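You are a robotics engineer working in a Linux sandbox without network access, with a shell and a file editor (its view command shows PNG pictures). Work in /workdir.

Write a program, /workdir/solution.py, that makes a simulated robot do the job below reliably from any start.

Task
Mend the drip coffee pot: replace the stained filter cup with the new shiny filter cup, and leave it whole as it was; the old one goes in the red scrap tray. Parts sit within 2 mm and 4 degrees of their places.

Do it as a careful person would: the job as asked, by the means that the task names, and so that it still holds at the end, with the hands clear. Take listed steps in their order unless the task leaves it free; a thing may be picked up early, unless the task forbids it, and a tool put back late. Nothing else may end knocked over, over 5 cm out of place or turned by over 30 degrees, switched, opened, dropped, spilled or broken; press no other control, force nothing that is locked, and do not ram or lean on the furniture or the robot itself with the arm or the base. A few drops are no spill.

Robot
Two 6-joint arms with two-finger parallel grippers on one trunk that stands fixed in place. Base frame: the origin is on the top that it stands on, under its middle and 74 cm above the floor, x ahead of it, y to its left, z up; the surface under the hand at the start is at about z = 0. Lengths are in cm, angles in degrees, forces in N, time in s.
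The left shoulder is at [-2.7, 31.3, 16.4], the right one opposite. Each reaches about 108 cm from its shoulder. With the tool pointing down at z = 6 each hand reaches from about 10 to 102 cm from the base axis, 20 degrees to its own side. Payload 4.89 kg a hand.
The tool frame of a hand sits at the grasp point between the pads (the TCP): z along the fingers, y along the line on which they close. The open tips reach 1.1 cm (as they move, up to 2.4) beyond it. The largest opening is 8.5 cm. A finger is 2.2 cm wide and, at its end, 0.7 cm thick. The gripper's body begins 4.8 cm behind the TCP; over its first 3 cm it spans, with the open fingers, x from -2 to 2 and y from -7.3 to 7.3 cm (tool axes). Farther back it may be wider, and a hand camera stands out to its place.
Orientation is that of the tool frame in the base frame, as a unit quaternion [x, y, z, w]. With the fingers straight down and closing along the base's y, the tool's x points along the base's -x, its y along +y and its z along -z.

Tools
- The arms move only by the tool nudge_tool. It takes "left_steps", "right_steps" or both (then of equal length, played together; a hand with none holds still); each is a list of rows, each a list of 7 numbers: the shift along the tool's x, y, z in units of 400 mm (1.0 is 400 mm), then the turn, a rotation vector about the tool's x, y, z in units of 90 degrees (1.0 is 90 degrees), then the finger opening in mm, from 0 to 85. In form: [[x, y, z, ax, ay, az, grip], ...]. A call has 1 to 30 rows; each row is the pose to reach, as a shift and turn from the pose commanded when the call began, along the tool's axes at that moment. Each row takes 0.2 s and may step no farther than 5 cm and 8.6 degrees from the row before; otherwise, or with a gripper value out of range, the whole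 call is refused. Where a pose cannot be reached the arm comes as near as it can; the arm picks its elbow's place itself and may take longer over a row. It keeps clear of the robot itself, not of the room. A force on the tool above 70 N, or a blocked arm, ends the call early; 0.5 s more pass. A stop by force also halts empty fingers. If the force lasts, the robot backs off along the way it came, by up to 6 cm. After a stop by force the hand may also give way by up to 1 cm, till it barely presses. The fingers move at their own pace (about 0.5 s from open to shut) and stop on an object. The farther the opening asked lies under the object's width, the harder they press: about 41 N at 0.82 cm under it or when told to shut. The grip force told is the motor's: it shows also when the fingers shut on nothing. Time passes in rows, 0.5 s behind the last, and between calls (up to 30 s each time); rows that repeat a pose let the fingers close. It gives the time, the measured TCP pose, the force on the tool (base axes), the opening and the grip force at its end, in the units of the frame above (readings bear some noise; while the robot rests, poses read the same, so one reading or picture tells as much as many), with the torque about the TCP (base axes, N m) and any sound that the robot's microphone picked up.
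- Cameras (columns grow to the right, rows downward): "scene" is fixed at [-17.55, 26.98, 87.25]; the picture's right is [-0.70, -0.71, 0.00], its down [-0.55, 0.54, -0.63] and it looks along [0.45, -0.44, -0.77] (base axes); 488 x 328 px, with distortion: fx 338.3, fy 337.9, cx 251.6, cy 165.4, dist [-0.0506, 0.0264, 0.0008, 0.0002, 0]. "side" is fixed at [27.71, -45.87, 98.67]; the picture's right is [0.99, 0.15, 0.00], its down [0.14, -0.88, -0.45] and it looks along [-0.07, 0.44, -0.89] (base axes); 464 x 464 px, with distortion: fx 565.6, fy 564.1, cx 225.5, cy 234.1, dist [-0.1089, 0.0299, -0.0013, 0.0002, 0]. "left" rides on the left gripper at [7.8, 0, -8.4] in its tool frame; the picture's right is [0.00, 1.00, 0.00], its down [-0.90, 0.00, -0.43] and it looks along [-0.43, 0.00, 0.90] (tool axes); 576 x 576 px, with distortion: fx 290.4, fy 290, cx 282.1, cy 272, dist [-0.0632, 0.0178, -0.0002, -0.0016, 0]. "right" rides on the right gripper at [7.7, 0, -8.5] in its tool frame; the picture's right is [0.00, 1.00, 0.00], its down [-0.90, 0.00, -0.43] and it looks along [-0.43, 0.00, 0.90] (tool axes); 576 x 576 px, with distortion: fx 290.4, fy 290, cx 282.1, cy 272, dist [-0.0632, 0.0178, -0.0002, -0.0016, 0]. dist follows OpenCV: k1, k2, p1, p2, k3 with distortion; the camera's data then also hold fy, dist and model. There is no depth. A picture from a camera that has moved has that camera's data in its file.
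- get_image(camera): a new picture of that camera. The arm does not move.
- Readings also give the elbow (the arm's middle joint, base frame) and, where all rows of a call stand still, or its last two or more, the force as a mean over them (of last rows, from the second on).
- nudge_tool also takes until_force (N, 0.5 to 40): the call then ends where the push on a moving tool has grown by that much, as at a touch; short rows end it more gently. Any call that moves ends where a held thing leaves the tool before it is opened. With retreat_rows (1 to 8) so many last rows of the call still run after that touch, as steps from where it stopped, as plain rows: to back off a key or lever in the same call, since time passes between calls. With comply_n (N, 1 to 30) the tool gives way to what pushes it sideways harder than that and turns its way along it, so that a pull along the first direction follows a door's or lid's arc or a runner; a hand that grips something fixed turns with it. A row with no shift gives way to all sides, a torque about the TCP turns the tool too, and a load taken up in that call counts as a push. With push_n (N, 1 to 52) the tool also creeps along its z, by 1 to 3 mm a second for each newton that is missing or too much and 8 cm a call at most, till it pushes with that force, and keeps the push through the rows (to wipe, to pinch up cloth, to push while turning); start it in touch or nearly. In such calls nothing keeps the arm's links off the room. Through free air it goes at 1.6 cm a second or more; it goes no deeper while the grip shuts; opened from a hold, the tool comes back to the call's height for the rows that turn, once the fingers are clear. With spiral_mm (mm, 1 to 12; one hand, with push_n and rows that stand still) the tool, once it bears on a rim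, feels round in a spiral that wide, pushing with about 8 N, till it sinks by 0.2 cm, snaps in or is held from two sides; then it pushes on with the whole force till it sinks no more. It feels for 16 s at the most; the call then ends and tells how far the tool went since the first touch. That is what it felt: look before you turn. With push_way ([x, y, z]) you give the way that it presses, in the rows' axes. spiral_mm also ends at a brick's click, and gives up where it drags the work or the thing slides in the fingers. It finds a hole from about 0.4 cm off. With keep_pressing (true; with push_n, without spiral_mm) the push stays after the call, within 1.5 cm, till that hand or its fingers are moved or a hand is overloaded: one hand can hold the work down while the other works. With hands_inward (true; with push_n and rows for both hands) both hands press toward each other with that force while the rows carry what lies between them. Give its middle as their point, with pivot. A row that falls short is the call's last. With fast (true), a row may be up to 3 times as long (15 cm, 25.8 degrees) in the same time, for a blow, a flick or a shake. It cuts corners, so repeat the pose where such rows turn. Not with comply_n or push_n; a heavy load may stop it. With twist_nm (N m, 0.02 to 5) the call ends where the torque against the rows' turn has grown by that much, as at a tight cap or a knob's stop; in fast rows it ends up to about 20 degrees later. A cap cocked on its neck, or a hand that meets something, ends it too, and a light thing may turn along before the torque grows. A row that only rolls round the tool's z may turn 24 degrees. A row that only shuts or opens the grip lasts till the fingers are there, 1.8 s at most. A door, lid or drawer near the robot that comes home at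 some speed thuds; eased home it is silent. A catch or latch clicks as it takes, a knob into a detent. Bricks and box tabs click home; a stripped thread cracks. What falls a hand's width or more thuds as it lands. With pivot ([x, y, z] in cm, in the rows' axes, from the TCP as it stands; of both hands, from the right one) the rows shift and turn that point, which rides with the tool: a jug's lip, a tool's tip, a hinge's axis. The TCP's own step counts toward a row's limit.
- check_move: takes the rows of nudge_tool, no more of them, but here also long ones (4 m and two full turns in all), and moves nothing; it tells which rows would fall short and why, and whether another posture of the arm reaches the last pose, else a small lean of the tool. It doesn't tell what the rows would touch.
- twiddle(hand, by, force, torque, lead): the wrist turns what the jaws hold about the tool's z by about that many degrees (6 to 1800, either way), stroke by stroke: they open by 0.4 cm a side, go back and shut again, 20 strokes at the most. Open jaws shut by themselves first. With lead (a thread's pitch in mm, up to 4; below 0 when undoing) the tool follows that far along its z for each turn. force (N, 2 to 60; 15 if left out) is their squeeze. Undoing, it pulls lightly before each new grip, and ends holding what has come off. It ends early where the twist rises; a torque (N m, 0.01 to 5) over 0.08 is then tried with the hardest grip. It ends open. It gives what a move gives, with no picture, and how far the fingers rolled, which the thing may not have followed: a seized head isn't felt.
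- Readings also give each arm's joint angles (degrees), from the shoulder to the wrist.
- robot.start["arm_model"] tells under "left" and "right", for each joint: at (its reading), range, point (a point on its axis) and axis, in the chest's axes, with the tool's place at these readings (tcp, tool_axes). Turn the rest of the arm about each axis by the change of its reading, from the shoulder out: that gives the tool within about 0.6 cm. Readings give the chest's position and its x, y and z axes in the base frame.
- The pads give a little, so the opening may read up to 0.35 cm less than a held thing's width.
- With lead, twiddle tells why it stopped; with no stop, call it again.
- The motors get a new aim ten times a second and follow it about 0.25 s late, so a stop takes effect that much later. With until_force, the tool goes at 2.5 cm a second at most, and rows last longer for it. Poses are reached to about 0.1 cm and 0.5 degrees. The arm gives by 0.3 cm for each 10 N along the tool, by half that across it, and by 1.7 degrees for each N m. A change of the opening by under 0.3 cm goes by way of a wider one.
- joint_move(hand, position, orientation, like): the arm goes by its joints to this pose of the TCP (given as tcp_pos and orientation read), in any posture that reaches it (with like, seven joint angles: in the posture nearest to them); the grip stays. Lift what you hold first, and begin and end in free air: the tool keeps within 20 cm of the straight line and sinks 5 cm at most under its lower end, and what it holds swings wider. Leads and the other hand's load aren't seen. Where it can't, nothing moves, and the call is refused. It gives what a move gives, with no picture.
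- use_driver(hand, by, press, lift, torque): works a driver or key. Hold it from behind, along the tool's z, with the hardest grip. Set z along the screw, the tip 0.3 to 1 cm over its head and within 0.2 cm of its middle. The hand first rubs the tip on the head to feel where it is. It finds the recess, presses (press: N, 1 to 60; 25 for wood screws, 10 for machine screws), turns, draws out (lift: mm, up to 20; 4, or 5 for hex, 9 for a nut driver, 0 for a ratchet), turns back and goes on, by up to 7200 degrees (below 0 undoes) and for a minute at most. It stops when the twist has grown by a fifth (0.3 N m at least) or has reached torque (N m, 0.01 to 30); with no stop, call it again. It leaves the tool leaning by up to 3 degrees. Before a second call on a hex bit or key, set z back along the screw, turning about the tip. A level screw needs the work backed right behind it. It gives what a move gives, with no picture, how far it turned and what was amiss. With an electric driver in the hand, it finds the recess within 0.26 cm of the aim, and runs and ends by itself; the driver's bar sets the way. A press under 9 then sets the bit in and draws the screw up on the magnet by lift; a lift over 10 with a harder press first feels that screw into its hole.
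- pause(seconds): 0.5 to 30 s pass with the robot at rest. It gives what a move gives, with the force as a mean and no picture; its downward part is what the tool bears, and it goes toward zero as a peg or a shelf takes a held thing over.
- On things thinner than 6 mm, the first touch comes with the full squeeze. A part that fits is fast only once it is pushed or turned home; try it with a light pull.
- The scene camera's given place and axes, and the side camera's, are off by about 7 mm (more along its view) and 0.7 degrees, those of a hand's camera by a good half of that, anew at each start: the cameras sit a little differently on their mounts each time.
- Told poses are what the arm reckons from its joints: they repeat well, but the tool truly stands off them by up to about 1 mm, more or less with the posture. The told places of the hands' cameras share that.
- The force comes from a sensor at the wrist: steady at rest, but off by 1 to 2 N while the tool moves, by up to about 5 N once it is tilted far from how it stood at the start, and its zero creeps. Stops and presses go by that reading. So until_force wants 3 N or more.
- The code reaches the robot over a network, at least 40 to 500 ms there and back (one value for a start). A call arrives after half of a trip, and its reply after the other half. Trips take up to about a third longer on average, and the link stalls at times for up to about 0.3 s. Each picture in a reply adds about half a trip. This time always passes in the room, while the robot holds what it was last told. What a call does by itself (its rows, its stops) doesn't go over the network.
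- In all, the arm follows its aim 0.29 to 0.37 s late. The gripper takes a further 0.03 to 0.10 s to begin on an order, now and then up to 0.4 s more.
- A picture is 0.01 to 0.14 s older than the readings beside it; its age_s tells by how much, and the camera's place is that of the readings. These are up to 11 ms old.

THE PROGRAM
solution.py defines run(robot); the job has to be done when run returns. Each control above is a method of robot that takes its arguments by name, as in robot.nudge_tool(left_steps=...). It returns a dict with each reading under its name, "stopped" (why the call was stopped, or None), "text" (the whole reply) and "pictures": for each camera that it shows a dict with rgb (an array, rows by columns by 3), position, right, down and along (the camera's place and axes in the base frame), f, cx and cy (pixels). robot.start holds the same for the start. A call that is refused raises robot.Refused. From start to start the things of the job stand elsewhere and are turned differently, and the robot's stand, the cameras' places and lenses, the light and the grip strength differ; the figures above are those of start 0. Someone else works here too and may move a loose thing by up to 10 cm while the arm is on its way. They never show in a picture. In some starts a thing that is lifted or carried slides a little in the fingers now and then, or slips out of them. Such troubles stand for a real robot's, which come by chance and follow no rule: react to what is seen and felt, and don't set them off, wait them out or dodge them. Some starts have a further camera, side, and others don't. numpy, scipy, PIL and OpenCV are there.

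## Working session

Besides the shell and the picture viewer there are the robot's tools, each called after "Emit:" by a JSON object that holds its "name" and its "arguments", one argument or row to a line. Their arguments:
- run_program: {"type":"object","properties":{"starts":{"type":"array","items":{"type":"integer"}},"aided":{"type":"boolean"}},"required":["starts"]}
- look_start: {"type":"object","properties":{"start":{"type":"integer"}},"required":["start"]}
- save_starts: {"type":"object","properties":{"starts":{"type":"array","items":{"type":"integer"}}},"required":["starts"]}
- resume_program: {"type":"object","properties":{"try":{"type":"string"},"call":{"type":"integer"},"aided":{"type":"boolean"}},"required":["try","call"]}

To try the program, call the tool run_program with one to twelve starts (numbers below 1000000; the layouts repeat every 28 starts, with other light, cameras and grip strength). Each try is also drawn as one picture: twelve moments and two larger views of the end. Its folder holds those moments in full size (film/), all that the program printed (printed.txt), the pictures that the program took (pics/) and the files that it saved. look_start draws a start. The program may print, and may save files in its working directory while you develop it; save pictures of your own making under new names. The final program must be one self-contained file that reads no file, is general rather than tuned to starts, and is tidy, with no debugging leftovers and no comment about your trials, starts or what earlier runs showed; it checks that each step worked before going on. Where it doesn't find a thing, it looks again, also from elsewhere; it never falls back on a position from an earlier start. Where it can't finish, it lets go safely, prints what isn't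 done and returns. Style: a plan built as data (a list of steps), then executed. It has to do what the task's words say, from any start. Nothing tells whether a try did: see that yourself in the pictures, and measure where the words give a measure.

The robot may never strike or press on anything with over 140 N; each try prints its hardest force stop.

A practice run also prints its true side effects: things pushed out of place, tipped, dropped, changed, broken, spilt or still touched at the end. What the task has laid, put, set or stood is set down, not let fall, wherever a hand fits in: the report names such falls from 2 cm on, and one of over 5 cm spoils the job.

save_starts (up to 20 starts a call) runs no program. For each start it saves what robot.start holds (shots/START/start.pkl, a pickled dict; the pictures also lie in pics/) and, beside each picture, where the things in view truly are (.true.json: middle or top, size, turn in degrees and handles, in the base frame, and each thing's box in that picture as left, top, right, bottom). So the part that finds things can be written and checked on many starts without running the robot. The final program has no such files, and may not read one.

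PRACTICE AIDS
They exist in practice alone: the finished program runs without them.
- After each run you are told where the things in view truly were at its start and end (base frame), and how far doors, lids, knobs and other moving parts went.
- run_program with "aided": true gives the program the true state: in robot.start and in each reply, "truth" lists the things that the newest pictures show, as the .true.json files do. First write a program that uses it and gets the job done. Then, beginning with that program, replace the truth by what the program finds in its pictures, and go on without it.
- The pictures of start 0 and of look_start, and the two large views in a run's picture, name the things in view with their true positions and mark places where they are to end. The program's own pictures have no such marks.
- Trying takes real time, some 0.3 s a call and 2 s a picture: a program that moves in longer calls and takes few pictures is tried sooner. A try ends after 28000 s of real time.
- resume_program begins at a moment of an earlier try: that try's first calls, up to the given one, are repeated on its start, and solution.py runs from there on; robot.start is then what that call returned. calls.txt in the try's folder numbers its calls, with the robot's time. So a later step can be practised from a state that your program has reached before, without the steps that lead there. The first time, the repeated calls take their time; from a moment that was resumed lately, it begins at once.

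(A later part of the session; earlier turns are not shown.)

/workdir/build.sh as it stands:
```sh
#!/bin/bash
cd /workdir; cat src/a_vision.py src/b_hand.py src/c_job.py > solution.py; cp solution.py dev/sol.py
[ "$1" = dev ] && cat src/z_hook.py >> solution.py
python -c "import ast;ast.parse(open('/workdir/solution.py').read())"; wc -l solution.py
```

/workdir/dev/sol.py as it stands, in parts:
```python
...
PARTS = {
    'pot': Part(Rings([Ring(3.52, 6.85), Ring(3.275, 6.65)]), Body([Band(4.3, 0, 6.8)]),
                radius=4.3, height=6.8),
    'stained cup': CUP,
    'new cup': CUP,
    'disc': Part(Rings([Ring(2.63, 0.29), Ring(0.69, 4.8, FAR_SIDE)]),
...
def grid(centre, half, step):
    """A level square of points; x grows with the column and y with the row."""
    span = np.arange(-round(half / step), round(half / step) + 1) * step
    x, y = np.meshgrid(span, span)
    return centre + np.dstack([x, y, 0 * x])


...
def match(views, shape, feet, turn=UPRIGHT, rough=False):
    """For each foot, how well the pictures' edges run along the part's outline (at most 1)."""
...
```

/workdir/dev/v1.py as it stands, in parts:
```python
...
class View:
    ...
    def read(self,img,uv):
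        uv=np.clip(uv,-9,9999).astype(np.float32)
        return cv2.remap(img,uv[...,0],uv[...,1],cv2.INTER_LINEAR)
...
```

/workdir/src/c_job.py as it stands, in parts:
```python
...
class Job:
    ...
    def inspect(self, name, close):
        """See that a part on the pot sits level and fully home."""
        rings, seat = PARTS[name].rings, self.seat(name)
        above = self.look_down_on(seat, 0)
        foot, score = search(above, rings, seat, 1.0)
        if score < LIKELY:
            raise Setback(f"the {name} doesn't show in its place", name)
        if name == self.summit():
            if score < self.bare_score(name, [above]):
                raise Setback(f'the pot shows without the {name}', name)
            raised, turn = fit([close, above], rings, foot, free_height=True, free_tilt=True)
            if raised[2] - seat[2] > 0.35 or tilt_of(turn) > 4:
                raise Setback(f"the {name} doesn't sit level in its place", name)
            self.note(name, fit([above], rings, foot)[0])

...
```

```bash
cd /workdir && cat src/b_hand.py; cat dev/anom.sh; cat src/z_hook.py; cat src/x_blank.py
```

```text
# ---------------------------------------------------------------------------------------------
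# A hand and its camera
# ---------------------------------------------------------------------------------------------

FINGER_REACH = 2.4      # how far the fingertips can stand out beyond the grasp point
FULLY_OPEN = 8.5
TOUCH_FORCE = 4


class Setback(Exception):
    """A move or a check didn't work out; another attempt may, once the stray part is found again."""

    def __init__(self, reason, stray=None):
        super().__init__(reason)
        self.stray = stray


class Slip(Setback):
    """The held part has left the fingers."""


def pointing_down(yaw):
    return Rotation.from_euler('z', yaw, degrees=True) * Rotation.from_quat([0, 1, 0, 0])


def lean_of(rotation):
    """How far the fingers are from pointing straight down."""
    return 180 - tilt_of(rotation)


def hand_shape(opening):
    """Fingers, their links, camera, body and wrist as spheres (x, y, z, radius) in the tool frame."""
    half = opening / 2
    finger = [(half + 0.4, 1.3, 0.7), (half + 0.4, -0.5, 0.7), (half + 1.6, -3.3, 1.3), (5.5, -6.6, 1.8)]
    fingers = [(x, side * y, z, radius) for side in (-1, 1) for x in (-0.6, 0.6) for y, z, radius in finger]
    return np.array(fingers + [(7.8, 0, -8.5, 3.0), (0, 0, -11, 4.2), (0, 0, -18, 4.5), (0, 0, -30, 13.0)])


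class Hand:
    """Moves one gripper in the base frame and takes its camera's pictures."""

    def __init__(self, robot, side):
        self.robot, self.side = robot, side
        self.readings = robot.start
        self.asked_opening = FULLY_OPEN
        self.mount = np.zeros(6)
        self.load = None    # name of the part in the fingers
        chest = np.array(robot.start['chest axes'], float)
        first_joint = robot.start['arm_model'][side]['point'][0]
        self.base = at_height(robot.start['chest position'] + first_joint @ chest, 0)

    @property
    def position(self):
        return np.array(self.readings[self.side + '_tcp_pos'], float)

    @property
    def rotation(self):
        return Rotation.from_quat(self.readings[self.side + '_orientation'])

    @property
    def opening(self):
        return self.readings[self.side + '_opening']

    @property
    def yaw(self):
        return bearing_of(self.rotation.apply([-1, 0, 0]))

    def look(self):
        picture = self.robot.get_image(camera=self.side)['pictures'][self.side]
        return View(picture, self.mount, (self.position, self.rotation, self.opening))

    def steps(self, poses):
        """(position, rotation) poses as this hand's rows of a call."""
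        back = self.rotation.inv()
        return {self.side + '_steps': [[*(back.apply(position - self.position) / 40).tolist(),
                                        *((back * rotation).as_rotvec(degrees=True) / 90).tolist(),
                                        10 * self.asked_opening] for position, rotation in poses]}

    def can_follow(self, waypoints):
        """Whether the poses are in reach, without leaning the wrist back into the forearm's way."""
        position, rotation = waypoints[-1]
        if rotation.apply(-UP) @ limited(self.base - position, 1) > 0.34:
            return False
        try:
            return 'every row is in reach' in self.robot.check_move(**self.steps(waypoints))['text']
        except self.robot.Refused:
            return False

    def play(self, poses, **options):
        """Go through poses, one to a row; gives why the arm stopped, if it did."""
        for first in range(0, len(poses), 30):
            if first and np.linalg.norm(self.position - poses[first - 1][0]) > 0.8:
                break
            self.readings = self.robot.nudge_tool(**self.steps(poses[first:first + 30]), **options)
            stopped = self.readings['stopped']
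            if self.load and (self.opening < PARTS[self.load].width / 2 or 'left the tool' in str(stopped)):
                lost, self.load = self.load, None
                raise Slip(f'the {lost} slipped out of the fingers', lost)
            if stopped:
                return stopped
        return None

    def follow(self, waypoints, pace=4.0, opening=None, feel=False, exact=True):
        """Go through (position, rotation) waypoints at pace cm a row; True if a touch ended it."""
        if opening is not None:
            self.asked_opening = opening
        poses = [(self.position, self.rotation)]
        for goal, goal_rotation in waypoints:
            position, rotation = poses[-1]
            turn = (rotation.inv() * goal_rotation).as_rotvec(degrees=True)
            count = math.ceil(max(np.linalg.norm(goal - position) / pace, np.linalg.norm(turn) / 7, 0.1))
            poses += [(position + share * (goal - position),
                       rotation * Rotation.from_rotvec(share * turn, degrees=True))
                      for share in np.arange(1, count + 1) / count]
        stopped = self.play(poses[1:] + poses[-1:], **({'until_force': TOUCH_FORCE} if feel else {}))
        if stopped and feel and 'as was asked' in stopped:
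            return True
        if stopped:
            raise Setback(f'the arm was stopped: {stopped}')
        if exact and np.linalg.norm(self.position - waypoints[-1][0]) > 0.5:
            raise Setback('the arm fell short of its goal')
        return False

    def go(self, position, yaw, **manner):
        return self.follow([(position, pointing_down(yaw))], **manner)

    def rise(self, z, **manner):
        """Go straight up to this height, unless the hand is there already."""
        if self.position[2] < z - 0.1:
            self.follow([(at_height(self.position, z), self.rotation)], **manner)

    def set_opening(self, opening):
        self.asked_opening = opening
        self.play([(self.position, self.rotation)] * 3)

    def shake(self):
        """A few short, quick strokes up and down."""
        low, high = (self.position, self.rotation), (self.position + 0.8 * UP, self.rotation)
        self.play([high, low] * 3, fast=True)

#!/bin/bash
for d in runs/$1_start*; do echo "== $d"; grep -E "LOWER|FOUND|!!!|heard" $d/trace.txt | grep -v -E "LOWER [a-z ]+ -?0\.[01][0-9] hang \[ ?-?0\.[01]?[0-9]? " | grep -v "Done: the pot" | cut -c1-230; done


# ---- development hook ----
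import pickle, sys
_run = run
_N={'lid':'drip pot lid','dish':'water spreader dish','disc':'coffee press disc','stained cup':'stained filter cup','new cup':'shiny filter cup','pot':'drip pot'}
def run(robot):
    LOG=[]; TRUE={}; out=open('trace.txt','w'); J=[]
    np.set_printoptions(precision=2,suppress=True,linewidth=200)
    def say(*a): print(*a,file=out,flush=True)
    def who():
        f=sys._getframe(2); n=[]
        while f:
            if isinstance(f.f_locals.get('self'),Job): n.append(f.f_code.co_name); J[:]=[f.f_locals['self']]
            f=f.f_back
        return '/'.join(n[::-1])
    def note(r):
        for t in r.get('truth') or []: TRUE[t['name']]=t
    ol,op=Hand.look,Hand.play; calls=[0]
    gi,nt=robot.get_image,robot.nudge_tool
    class R:
        start=robot.start; Refused=robot.Refused
        def get_image(s,**k): r=gi(**k); note(r); calls[0]+=1; s.last=r; return r
        def nudge_tool(s,**k): r=nt(**k); note(r); calls[0]+=1; return r
        def __getattr__(s,n): return getattr(robot,n)
    rb=R()
    def look(s):
        v=ol(s); w=who(); j=J[0]
        LOG.append(dict(tag=w,cam={k:x for k,x in v.picture.items() if k!='rgb'},truth=rb.last.get('truth'),p=s.position,q=s.rotation.as_quat(),opening=s.opening,held=s.load,mount=s.mount,feet=dict(j.feet),stack=list(j.stack),hang=j.hang,board=j.board and tuple(j.board),tray=j.tray and tuple(j.tray),call=calls[0]))
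        pickle.dump(LOG,open('log.pkl','wb')); say(calls[0],'PIC',len(LOG)-1,w); return v
    def play(s,poses,**k):
        w=who()
        try: return op(s,poses,**k)
        finally:
            r=s.readings; h=''
            if s.load and _N[s.load] in TRUE:
                t=TRUE[_N[s.load]]; h='HELD err %s tilt %s'%(J[0].held_foot()-np.r_[t['centre'][:2],t['foot_top_z'][0]],t['tilt'])
            say(calls[0],w.split('/',1)[-1],'t%.0f'%r['time'],poses[-1][0],'err',s.position-poses[-1][0],'yaw %.0f'%s.yaw,'op',s.opening,'F',r[s.side+'_contact_force'],str(r['stopped'] or '')[:30],h,[l for l in r['text'].split('\n') if 'heard' in l] or '')
    Hand.look,Hand.play=look,play
    def wrap(name,fmt):
        f=globals()[name]
        def g(*a,**k):
            r=f(*a,**k); say('    ',name,fmt(a,r)); return r
        globals()[name]=g
    nm=lambda rings:next((k for k,p in PARTS.items() if p.rings is rings),'?')
    wrap('search',lambda a,r:'%s half %s d %s score %.2f'%(nm(a[1]),a[3],r[0]-a[2],r[1]))
    wrap('fit',lambda a,r:'%s n%d %s d %s tilt %.1f'%(nm(a[1]),len(a[0]),r[0],r[0]-a[2],tilt_of(r[1])))
    wrap('solve_mount',lambda a,r:r[0]); wrap('find_tray',lambda a,r:(r[0] and r[0].centre,round(r[1],2))); wrap('find_board',lambda a,r:(r[0].centre,r[0].yaw,round(r[1],2)))
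    wrap('best_poses',lambda a,r:' | '.join('%.2f %s t%.0f'%(s_,f,tilt_of(t)) for s_,f,t in sorted(r,key=lambda x:-x[0])[:3]))
    fa=Job.find_again
    def find_again(s,n):
        try: fa(s,n)
        finally:
            t=TRUE.get(_N[n]); u=s.turns.get(n,UPRIGHT)
            say('  FOUND',n,'middle',s.feet[n]+u.apply(UP*PARTS[n].height/2),'tilt %.0f'%tilt_of(u),'bearing %.0f'%bearing_of(u.apply(UP)),s.stack,'TRUE',t and (t['centre'],t['tilt']))
    Job.find_again=find_again
    cf=Hand.can_follow
    def can_follow(s,w): r=cf(s,w); calls[0]+=1; say('    reach',r,w[-1][0],'lean %.0f'%tilt_of(w[-1][1]*pointing_down(0)),'yaw %.0f'%bearing_of(w[-1][1].apply([-1,0,0]))); return r
    Hand.can_follow=can_follow
    lo=Job.lower
    def lower(s,*a,**k): r=lo(s,*a,**k); say('  LOWER',s.hand.load,'%.2f'%r,'hang',s.hang); return r
    Job.lower=lower
    pr=print
    def p2(*a): pr(*a,'@%d'%calls[0]); say('!!!',*a)
    globals()['print']=lambda *a,**k: pr(*a,**k) if k else p2(*a)
    _run(rb)

_run_blank = run
def run(robot):
    for p in robot.start['pictures'].values(): p['rgb'] = np.zeros_like(p['rgb'])
    _run_blank(robot)
```

```bash
cd /workdir && sed -n 258,480p src/c_job.py
```

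```text
                    score = (2 * score + match(views, part.body, foot[None], turn)[0]) / 3 - LEAN_DOUBT * askew
                best = self.likeliest(name, [best, Pose(score, foot, turn, askew)])
            if self.credit(name, best) >= CERTAIN:
                break
        return best

    def bare_score(self, name, views):
        """How plainly the views show any other part of the stack, which this part would cover."""
        return max(match(views, PARTS[member].rings, grid(self.feet[member], 0.16, 0.08).reshape(-1, 3)).max()
                   for member in self.stack if member != name)

    def explain(self, name, views, area):
        """The pose of a part that best explains what the other parts leave over in these views."""
        def erase(names):
            for view, other in product(views, names):
                view.erase(PARTS[other], self.feet[other])

        under = [member for member in self.stack if member != name]
        erase(set(self.others(name)) - set(under) - self.strays)
        if name != 'disc' and apart(self.feet[name], self.feet['pot']) < 6:
            pose = self.best_of(name, views, self.poses_on_pot(name))
            if name == 'pot' or pose.score > max(FAIR, self.bare_score(name, views)):
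                return pose
        erase(under)
        return self.best_of(name, views, self.poses_on_floor(name, views, area))

    def seek(self, name):
        """Look for a part in what has changed round the board, then from close by if there is doubt."""
        self.hand.rise(self.clear_height(), exact=False)
        if not self.hand.load:
            self.hand.set_opening(FULLY_OPEN)
        views = list(self.views_round(self.board.centre, VANTAGES[:3]))
        for view, earlier in zip(views, self.background):
            if np.linalg.norm(view.eye - earlier.eye) < 3:
                view.keep_changes(earlier)
        pose = self.explain(name, views, grid(self.board.centre, 42, 0.6))
        if self.credit(name, pose) >= CERTAIN and not pose.askew:
            return pose
        place = pose.foot if pose.score > LIKELY else self.feet[name]
        close = [self.look_down_on(place + shift, 0) for shift in np.outer((-4, 4), self.board.axes()[0])]
        poses = [self.explain(name, views + close, grid(place, 6, 0.3))]
        if name == 'disc':
            # Down in the cup it hardly shows; the fingers will feel for it.
            near = apart(self.feet[name], self.feet['pot']) < 3
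            poses.append(Pose(FAIR + 0.1 * near, self.seat(name), UPRIGHT, False))
        return self.likeliest(name, poses)

    def find_again(self, name):
        """Find a part that isn't as it was left: moved, fallen, tipped over or cocked on the pot."""
        score, foot, turn, askew = self.seek(name)
        if score < FAIR:
            raise Setback(f"the {name} can't be found")
        self.strays.discard(name)
        self.turns.pop(name, None)
        self.stack = [member for member in self.stack if member != name]
        if name == 'pot' or foot[2] - PARTS[name].body.drop(turn) > 4:
            self.stack.append(name)
        if askew:
            self.feet[name], self.turns[name] = foot, turn
        else:
            self.note(name, foot if name in self.stack else self.floor_under(foot))

    def first_in_reach(self, options):
        """The best of some (merit, waypoints) options that the arm can follow, new ones first."""
        def cost(option):
            merit, (*_, (position, rotation)) = option
            return sum(apart(position, before) < 4 and (rotation.inv() * turned).magnitude() < math.radians(20)
                       for before, turned in self.tried) - merit

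        for _, waypoints in sorted(options, key=cost)[:200]:
            if self.hand.can_follow(waypoints):
                self.tried.append(waypoints[-1])
                return waypoints
        raise Setback('the arm has no way to get there')

    def way_in(self, position, rotation):
        """Waypoints down from over everything and then along the fingers to a pose."""
        before = position - 5 * rotation.apply(UP)
        cruise = max(self.top(name) for name in self.others(None)) + 9
        return [(at_height(before, cruise), rotation), (before, rotation), (position, rotation)]

    def grips_askew(self, name, opening):
        """(merit, waypoints) grips: along the part's axis if it leans, across its waist if it lies."""
        part, foot, turn = PARTS[name], self.feet[name], self.turns[name]
        axis, tilt = turn.apply(UP), tilt_of(turn)
        bearing = bearing_of(axis)
        if tilt <= GRIP_LEAN:
            aim, beyond = foot + part.grip * axis, 0.0
            leans, yaws = (tilt, tilt / 2, 0), range(-90, 91, 30)
        else:
            aim, beyond = foot + part.waist * axis, 0.8
            leans = range(GRIP_LEAN, -1, -15)
            yaws = bearing, bearing - math.copysign(180, bearing)
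        for lean, yaw in product(leans, yaws):
            rotation = tilted(lean, bearing) * pointing_down(yaw)
            position = aim - beyond * rotation.apply(UP)
            position[2] = max(position[2], self.floor_under(aim)[2] + FINGER_REACH)
            merit = lean / GRIP_LEAN - self.crowding(name, position, rotation, opening) / 2 - abs(yaw) / 360
            yield merit, self.way_in(position, rotation)

    def pick_askew(self, name):
        hand, part = self.hand, PARTS[name]
        opening = min(part.opening + 0.5, FULLY_OPEN) if tilt_of(self.turns[name]) <= GRIP_LEAN else FULLY_OPEN
        over, before, grasp = self.first_in_reach(self.grips_askew(name, opening))
        hand.rise(over[0][2])
        hand.follow([over], opening=opening)
        if hand.follow([before], pace=0.5, feel=True):
            raise Setback(f'the hand met something on the way to the {name}', name)
        hand.follow([grasp], pace=0.5, feel=True)
        hand.set_opening(0)
        if hand.opening < part.width / 2:
            raise Setback(f"the fingers didn't close on the {name}", name)
        hand.load = name
        self.hang = hand.rotation.inv().apply(self.feet[name] - hand.position)
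        self.hang_turn = hand.rotation.inv() * self.turns[name]
        self.stack = [member for member in self.stack if member != name]
        hand.rise(hand.position[2] + 2.5, pace=0.5)
        hand.rise(over[0][2], pace=1.0, exact=False)

    def places_upright(self, name):
        """(merit, waypoints) ways to set down a part that is held askew.

        It is swung as near upright as the hand can lean, or else only laid where a better grip has room.
        """
        hand, turn = self.hand, self.hand.rotation * self.hang_turn
        tilt, bearing = tilt_of(turn), bearing_of(turn.apply(UP))
        spots = [self.tray.centre] if name == 'stained cup' else self.parking_spots(name)
        widest = tilt - 25 if tilt > GRIP_LEAN else tilt
        swings = [swing for swing in np.arange(widest, 0, -6) if tilt - swing < RIGHTS_ITSELF or swing > 80]
        better_grip = tilted(GRIP_LEAN, bearing) * pointing_down(hand.yaw)
        for swing, yaw in product(swings + [0], range(-135, 136, 15)):
            spin = Rotation.from_euler('z', yaw - hand.yaw, degrees=True)
            rotation = spin * tilted(-swing, bearing) * hand.rotation
            if lean_of(rotation) > MOST_LEAN or abs(yaw - hand.yaw) > 170:
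                continue
            for spot in spots:
                foot = spot + PARTS[name].body.drop(rotation * self.hang_turn) * UP
                position = foot - rotation.apply(self.hang)
                crowding = max(self.crowding(name, position, pose, FULLY_OPEN)
                               for pose in ([rotation] if swing else [rotation, spin * better_grip]))
                top = foot + (rotation * self.hang_turn).apply(PARTS[name].height * UP)
                merit = swing / 40 - crowding + min(self.gap(name, top), 0) - abs(yaw) / 360
                yield merit, [(at_height(position, hand.position[2]), rotation), (position, rotation)]

    def stand_up(self, name):
        """Swing a part that is held askew toward upright, and let it settle on the board."""
        hand = self.hand
        over, (position, rotation) = self.first_in_reach(self.places_upright(name))
        hand.follow([over], pace=2.0, exact=False)
        for height, pace in ((1.5, 0.5), (-1.5, 0.15)):
            if hand.follow([(position + height * UP, rotation)], pace=pace, feel=True, exact=False):
                break
        hand.load = None
        self.feet[name] = self.held_foot()
        self.strays.add(name)
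        hand.set_opening(min(hand.opening + 1.8, FULLY_OPEN))
        hand.follow(self.way_in(hand.position, rotation)[1::-1], pace=1.0, exact=False)

    # --- Steps: getting to know the scene ---

    def choose_hand(self):
        """Find the tray, and take the hand on its side for the work."""
        def views():
            yield [View(picture) for picture in self.start['pictures'].values()]
            for yaw, hand in product((0, -80, 80), self.hands.values()):
                hand.go(at_height(hand.position, TRAVEL_HEIGHT + 4), yaw, exact=False)
                yield [hand.look()]

        for batch in views():
            tray, share = max((find_tray(view, (30, 0), 48) for view in batch), key=lambda found: found[1])
            if share > 0.85:
                self.tray = tray
                self.hand = self.hands['left' if tray.centre[1] > 0 else 'right']
                return
        raise Setback("the tray can't be found")

    def locate_board(self):
        inward = -np.sign(self.tray.centre[1])
        for x, y in ((7, 15), (7, 27), (16, 15), (7, 0)):
            self.hand.rise(TRAVEL_HEIGHT, exact=False)
            self.hand.go(at_height(self.tray.centre + [x, inward * y, 0], TRAVEL_HEIGHT), 0, exact=False)
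            self.board, score = find_board(self.hand.look(), self.tray.centre, 34)
            if score > 0.5:
                return
        raise Setback("the board can't be found")

    def stow_idle_arm(self):
        """Swing the other arm away if it stands near the board, else stretch it out high up."""
        idle = next(hand for hand in self.hands.values() if hand is not self.hand)
        bearing = bearing_of(idle.position - idle.base)
        if apart(idle.base, self.board.centre) < 41:
            idle.rise(42, exact=False)
            turns = np.linspace(0, math.copysign(120, idle.base[1]) - bearing, 8)
            idle.follow([(idle.base + 48 * heading(bearing + turn) + 42 * UP, pointing_down(idle.yaw + turn))
                         for turn in turns], exact=False)
        else:
            idle.go(idle.base + 63 * heading(bearing) + 45 * UP, idle.yaw, exact=False)

    def locate_parts(self):
        """Find the pot by its lid and the new cup, and calibrate the hand camera on them."""
        lid_rings, lid_level = PARTS['lid'].rings, self.board.centre + PARTS['lid'].seat * UP
        views = []
        for offset in VANTAGES:
            self.hand.rise(offset[2])
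            self.hand.go(at_height(self.board.centre, 0) + offset, 0, exact=False)
            views.append(self.hand.look())
            if len(views) >= 3:
                lid, lid_score = search(views[-1], lid_rings, lid_level, 14)
                cup, cup_score = search(views[-1], CUP.rings, self.board.centre, 24, away_from=lid)
                if min(lid_score, cup_score) >= SURE:
                    break
        else:
            raise Setback("the pot and the new cup can't both be found")
        self.note('lid', lid)
        self.note('new cup', self.floor_under(cup))

        for yaw, aside in ((90, 0), (0, 0), (-90, 0), (0, CAMERA_ASIDE)):
            self.travel(at_height(lid, 22) + aside * heading(yaw), yaw, exact=False)
            views.append(self.hand.look())
        self.calibrate(views)
        self.background = views[:3]
        for view, (name, foot) in product(self.background, self.feet.items()):
            view.erase(PARTS[name], foot)
```

```bash
cd /workdir && cat dev/t15.py; ls runs | tail -30
```

```text
import sys,glob,os; sys.path[:0]=['dev']
from sol import *; from logs import *; from t8 import N
from multiprocessing import Pool
np.set_printoptions(precision=2,suppress=True,linewidth=200)
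ORDER=['pot','new cup','disc','dish','lid']
def one(f):
    out=[]; run=f.split('/')[1]; L=load(run)
    for i,e in enumerate(L):
        t=e['tag']
        if 'put_on_pot/inspect' in t: n=e['stack'][-1]; present=True
        elif 'insert/sight' in t: n=e['held']; present=False
        else: continue
        if (run,n,present)==('037_start225','lid',True): present=False
        Q=Rotation.from_quat(e['q']); v=View(pic(e),e['mount'],(e['p'],Q,e['opening']))
        seat=e['feet']['pot']+PARTS[n].seat*UP
        foot,s=search(v,PARTS[n].rings,seat,1.0)
        under=max(ORDER[:ORDER.index(n)],key=lambda k:PARTS[k].seat+PARTS[k].height)
        j=Job.__new__(Job); j.feet=e['feet']; j.stack=e['stack']; b=j.bare_score(n,[v])
        out.append((n,present,s,b,run,i))
    return out
R=sum(Pool(2).map(one,sorted(glob.glob('runs/01[5-9]*/log.pkl')+glob.glob('runs/0[23]*/log.pkl'))),[])
for n in ORDER[1:]:
  for p in (True,False):
    r=[x for x in R if x[0]==n and x[1]==p]; a=np.array([x[2:4] for x in r])
    print(n,p,len(r),'score',np.percentile(a[:,0],[0,3,50,97,100]),'bare',np.percentile(a[:,1],[0,3,50,97,100]),'diff',np.percentile(a[:,0]-a[:,1],[0,3,50,97,100]))
    for x in sorted(r,key=lambda x:x[2]*(1 if p else -1))[:2]: print('     ',x[4:],'%.2f %.2f'%x[2:4])
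033_start116
033_start117
033_start118
033_start119
033_start120
033_start121
033_start122
033_start123
034_start112
034_start118
034_start121
035_start205
035_start206
035_start207
035_start208
035_start209
035_start210
035_start211
035_start212
035_start213
035_start214
035_start215
035_start216
036_start217
036_start223
036_start232
037_start225
037_start232
037_start241
037_start243
```

```bash
cd /workdir && python - <<'E'
import re
s=open('src/c_job.py').read()
old='''        """How plainly the views show any other part of the stack, which this part would cover."""
        return max(match(views, PARTS[member].rings, grid(self.feet[member], 0.16, 0.08).reshape(-1, 3)).max()
                   for member in self.stack if member != name)
'''
new='''        """How plainly the views show the rim of any other part of the stack, which this part would cover."""
        return max(match(views, PARTS[member].rings, grid(self.feet[member], 0.16, 0.08).reshape(-1, 3)).max()
                   for member in self.stack if member not in (name, 'disc'))
'''
assert old in s
open('/tmp/c_job_try.py','w').write(s.replace(old,new))
E
cp src/c_job.py /tmp/c_job_old.py; cp /tmp/c_job_try.py src/c_job.py; ./build.sh dev; time python dev/t15.py
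```

```text
1485 solution.py
new cup True 86 score [0.81 0.82 0.92 0.94 0.95] bare [0.11 0.13 0.19 0.29 0.3 ] diff [0.56 0.58 0.71 0.81 0.81]
      ('030_start18', 32) 0.81 0.21
      ('035_start209', 34) 0.81 0.18
new cup False 89 score [0.09 0.32 0.37 0.44 0.49] bare [0.06 0.87 0.92 0.95 0.96] diff [-0.61 -0.6  -0.54 -0.46  0.03]
      ('035_start207', 29) 0.49 0.94
      ('032_start27', 29) 0.45 0.92
disc True 83 score [0.4  0.41 0.64 0.76 0.79] bare [0.61 0.66 0.79 0.87 0.87] diff [-0.36 -0.33 -0.17 -0.04  0.01]
      ('015_start49', 31) 0.40 0.73
      ('021_start55', 43) 0.41 0.71
disc False 62 score [0.45 0.46 0.51 0.65 0.66] bare [0.81 0.83 0.91 0.94 0.94] diff [-0.48 -0.47 -0.4  -0.19 -0.16]
      ('032_start18', 35) 0.66 0.84
      ('021_start64', 46) 0.65 0.81
dish True 79 score [0.72 0.74 0.9  0.95 0.96] bare [0.35 0.36 0.56 0.75 0.87] diff [0.07 0.18 0.31 0.45 0.5 ]
      ('021_start55', 69) 0.72 0.35
      ('021_start56', 68) 0.73 0.39
dish False 71 score [0.33 0.35 0.42 0.5  0.53] bare [0.66 0.72 0.83 0.89 0.89] diff [-0.48 -0.47 -0.4  -0.27 -0.24]
      ('034_start121', 54) 0.53 0.83
      ('018_start49', 35) 0.53 0.80
lid True 76 score [0.67 0.73 0.81 0.87 0.88] bare [0.19 0.2  0.32 0.36 0.37] diff [0.34 0.38 0.5  0.62 0.64]
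      ('021_start64', 65) 0.67 0.32
      ('022_start69', 62) 0.72 0.34
lid False 62 score [0.31 0.33 0.37 0.45 0.49] bare [0.64 0.8  0.93 0.95 0.96] diff [-0.61 -0.6  -0.53 -0.42 -0.15]
      ('021_start56', 72) 0.49 0.64
      ('035_start208', 47) 0.45 0.93
real	0m28.421s
user	0m48.865s
sys	0m3.423s
```

```bash
cd /workdir && cp /tmp/c_job_old.py src/c_job.py && sed -i 's/if score < self.bare_score(name, \[above\]):/if score < min(CERTAIN, self.bare_score(name, [above])):/' src/c_job.py && grep -n "bare_score" src/c_job.py && ./build.sh dev && cat src/x_blank.py >> solution.py
```

```text
264:    def bare_score(self, name, views):
279:            if name == 'pot' or pose.score > max(FAIR, self.bare_score(name, views)):
707:            if score < min(CERTAIN, self.bare_score(name, [above])):
1485 solution.py
```

Emit:
{"name": "run_program", "arguments": {
  "starts": [225,112,118,121],
  "aided": true
}}

```text
start 225: the program ran to its end; ended at 335 s after 196 calls; force stops 0; side effects: none; picture: runs/038_start225/film.png
truly, at the start (base frame, cm): drip pot middle [15.7, -11.6, 4.2], turned -90.0 degrees; shiny filter cup middle [18.7, -23.9, 4.2], turned 180.0 degrees; drip pot lid middle [15.7, -11.5, 14.5], turned -90.0 degrees; stained filter cup middle [15.7, -11.5, 9.4], turned -90.0 degrees; scrap top [15.7, 18.9, 0.4], turned -115.0 degrees; drip coffee pot leaflet middle [38.6, -19.9, 13.3], turned -85.0 degrees; dial middle [70.0, -14.0, 20.8], turned to 0.0 degrees (shut 0.0, open 355.0); kitchen timer middle [70.0, -14.0, 17.7], turned 0.0 degrees; coffee board middle [15.7, -11.5, 0.4], turned -90.0 degrees; kitchen scale middle [73.0, -40.0, 16.9], turned 0.0 degrees; kitchen scale tare button middle [78.5, -48.6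, 17.9], slid to -0.0 (shut 0.0, open 0.2)
truly, at the end (base frame, cm): drip pot middle [15.7, -11.6, 4.2], turned -90.0 degrees; shiny filter cup middle [15.7, -11.4, 9.4], turned -90.0 degrees; drip pot lid middle [15.7, -11.5, 14.5], turned -90.0 degrees; stained filter cup middle [15.8, 18.5, 3.8], turned -90.0 degrees; scrap top [15.7, 18.9, 0.4], turned -115.0 degrees; drip coffee pot leaflet middle [38.6, -19.9, 13.3], turned -85.0 degrees; coffee board middle [15.7, -11.5, 0.4], turned -90.0 degrees
truly, parts that move: dial turns from 0 (shut) to 355 (open) degrees: 0 at the start, 0 to 0 on the way, 0 at the end; kitchen scale tare button slides from 0 (shut) to 2 (open) mm: -0 at the start, -0 to -0 on the way, -0 at the end; bag clip jaw turns from 0 (shut) to 110 (open) degrees: -0 at the start, -0 to -0 on the way, -0 at the end
Done: the pot is whole with the new cup, and the stained cup is in the tray. @196

start 112: the program ran to its end; ended at 370 s after 192 calls; force stops 0; side effects: none; picture: runs/038_start112/film.png
truly, at the start (base frame, cm): drip pot middle [21.8, -11.5, 4.2], turned -92.0 degrees; shiny filter cup middle [24.4, -23.8, 4.2], turned 178.0 degrees; drip pot lid middle [21.8, -11.4, 14.5], turned -92.0 degrees; stained filter cup middle [21.8, -11.4, 9.4], turned -92.0 degrees; scrap top [25.9, 14.2, 0.4], turned -91.0 degrees; drip coffee pot leaflet middle [44.9, -12.4, 13.3], turned -93.0 degrees; kitchen scale middle [78.0, -40.0, 16.9], turned 0.0 degrees; dial middle [75.0, -14.0, 20.8], turned to 0.0 degrees (shut 0.0, open 355.0); kitchen scale tare button middle [83.5, -48.6, 17.9], slid to -0.0 (shut 0.0, open 0.2); kitchen timer middle [75.0, -14.0, 17.7], turned 0.0 degrees
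truly, at the end (base frame, cm): drip pot middle [21.8, -11.5, 4.2], turned -92.0 degrees; shiny filter cup middle [21.9, -11.4, 9.4], turned -92.0 degrees; drip pot lid middle [21.9, -11.4, 14.5], turned -92.0 degrees; stained filter cup middle [26.0, 14.0, 3.8], turned -92.0 degrees; scrap top [25.9, 14.2, 0.4], turned -91.0 degrees; drip coffee pot leaflet middle [44.9, -12.4, 13.3], turned -93.0 degrees; coffee board middle [21.8, -11.4, 0.4], turned -92.0 degrees
truly, parts that move: dial turns from 0 (shut) to 355 (open) degrees: 0 at the start, 0 to 0 on the way, 0 at the end; kitchen scale tare button slides from 0 (shut) to 2 (open) mm: -0 at the start, -0 to -0 on the way, -0 at the end; bag clip jaw turns from 0 (shut) to 110 (open) degrees: -0 at the start, -0 to -0 on the way, -0 at the end
Done: the pot is whole with the new cup, and the stained cup is in the tray. @192

start 118: the program ran to its end; ended at 356 s after 196 calls; force stops 0; side effects: none; picture: runs/038_start118/film.png
truly, at the start (base frame, cm): drip pot middle [15.7, -11.6, 4.2], turned -90.0 degrees; shiny filter cup middle [18.7, -23.9, 4.2], turned -180.0 degrees; drip pot lid middle [15.7, -11.5, 14.5], turned -90.0 degrees; stained filter cup middle [15.7, -11.5, 9.4], turned -90.0 degrees; scrap top [15.2, 16.6, 0.4], turned -88.0 degrees; drip coffee pot leaflet middle [39.3, -7.1, 13.3], turned -82.0 degrees; dial middle [70.0, -14.0, 20.8], turned to 0.0 degrees (shut 0.0, open 355.0); kitchen timer middle [70.0, -14.0, 17.7], turned 0.0 degrees; kitchen scale middle [73.0, -40.0, 16.9], turned 0.0 degrees; coffee board middle [15.7, -11.5, 0.4], turned -90.0 degrees; kitchen scale tare button middle [78.5, -48.6, 17.9], slid to -0.0 (shut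 0.0, open 0.2)
truly, at the end (base frame, cm): drip pot middle [15.7, -11.6, 4.2], turned -90.0 degrees; shiny filter cup middle [15.8, -11.6, 9.4], turned -90.0 degrees; drip pot lid middle [15.7, -11.6, 14.5], turned -90.0 degrees; stained filter cup middle [15.4, 16.2, 3.8], turned -90.0 degrees; scrap top [15.2, 16.6, 0.4], turned -88.0 degrees; drip coffee pot leaflet middle [39.3, -7.1, 13.3], turned -82.0 degrees; coffee board middle [15.7, -11.5, 0.4], turned -90.0 degrees
truly, parts that move: dial turns from 0 (shut) to 355 (open) degrees: 0 at the start, 0 to 0 on the way, 0 at the end; kitchen scale tare button slides from 0 (shut) to 2 (open) mm: -0 at the start, -0 to -0 on the way, -0 at the end; bag clip jaw turns from 0 (shut) to 110 (open) degrees: -0 at the start, -0 to -0 on the way, -0 at the end
Done: the pot is whole with the new cup, and the stained cup is in the tray. @196

start 121: the program ran to its end; ended at 484 s after 258 calls; force stops 0; side effects: none; picture: runs/038_start121/film.png
truly, at the start (base frame, cm): drip pot middle [15.7, -11.6, 4.2], turned -90.0 degrees; shiny filter cup middle [18.7, -23.9, 4.2], turned -180.0 degrees; drip pot lid middle [15.7, -11.5, 14.5], turned -90.0 degrees; stained filter cup middle [15.7, -11.5, 9.4], turned -90.0 degrees; scrap top [16.2, 17.8, 0.4], turned -103.0 degrees; dial middle [70.0, -14.0, 20.8], turned to 0.0 degrees (shut 0.0, open 355.0); drip coffee pot leaflet middle [39.3, -8.9, 13.3], turned -91.0 degrees; kitchen timer middle [70.0, -14.0, 17.7], turned 0.0 degrees; empty can middle [87.0, -10.0, 21.9], turned 0.0 degrees; kitchen scale middle [73.0, -40.0, 16.9], turned 0.0 degrees; empty can middle [84.0, -23.0, 21.9], turned 0.0 degrees
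truly, at the end (base frame, cm): drip pot middle [15.7, -11.6, 4.2], turned -90.0 degrees; shiny filter cup middle [15.8, -11.5, 9.4], turned -2.0 degrees; drip pot lid middle [15.7, -11.4, 14.5], turned -95.0 degrees; stained filter cup middle [16.3, 17.5, 3.8], turned -90.0 degrees; scrap top [16.2, 17.8, 0.4], turned -103.0 degrees; drip coffee pot leaflet middle [39.3, -8.9, 13.3], turned -91.0 degrees; coffee board middle [15.7, -11.5, 0.4], turned -90.0 degrees
truly, parts that move: dial turns from 0 (shut) to 355 (open) degrees: 0 at the start, 0 to 0 on the way, 0 at the end; bag clip jaw turns from 0 (shut) to 110 (open) degrees: -0 at the start, -0 to -0 on the way, -0 at the end; white pastry box lid flap turns from 90 (shut) to 0 (open) degrees: 0 at the start, 0 to 0 on the way, 0 at the end
fit the new cup: the new cup slipped out of the fingers @116
fit the new cup: the new cup was askew and has been set down afresh @143
put the press disc back: the disc is no longer where it was seen @179
Done: the pot is whole with the new cup, and the stained cup is in the tray. @258
```

```bash
cd /workdir && dev/anom.sh 038; ./build.sh && cp solution.py dev/final_v3.py && rm -rf src_v4 && cp -r src src_v4 && awk 'length>116' solution.py; grep -n -i -E "truth|open\(|pickle|start [0-9]|trial" solution.py; python -m pyflakes solution.py 2>/dev/null
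```

```text
== runs/038_start112
== runs/038_start118
== runs/038_start121
!!! fit the new cup: the new cup slipped out of the fingers
  FOUND new cup middle [ 17.9  -11.55  10.66] tilt 4 bearing -68 ['pot', 'new cup'] TRUE ([17.8, -11.5, 11.0], 0)
!!! fit the new cup: the new cup was askew and has been set down afresh
  FOUND new cup middle [ 20.46 -23.18   4.2 ] tilt 0 bearing 0 ['pot'] TRUE ([20.4, -23.2, 4.2], 0)
!!! put the press disc back: the disc is no longer where it was seen
  FOUND disc middle [ 13.45 -22.85   3.3 ] tilt 0 bearing 0 ['pot', 'new cup'] TRUE ([13.4, -22.9, 3.3], 0)
== runs/038_start225
1419 solution.py
```

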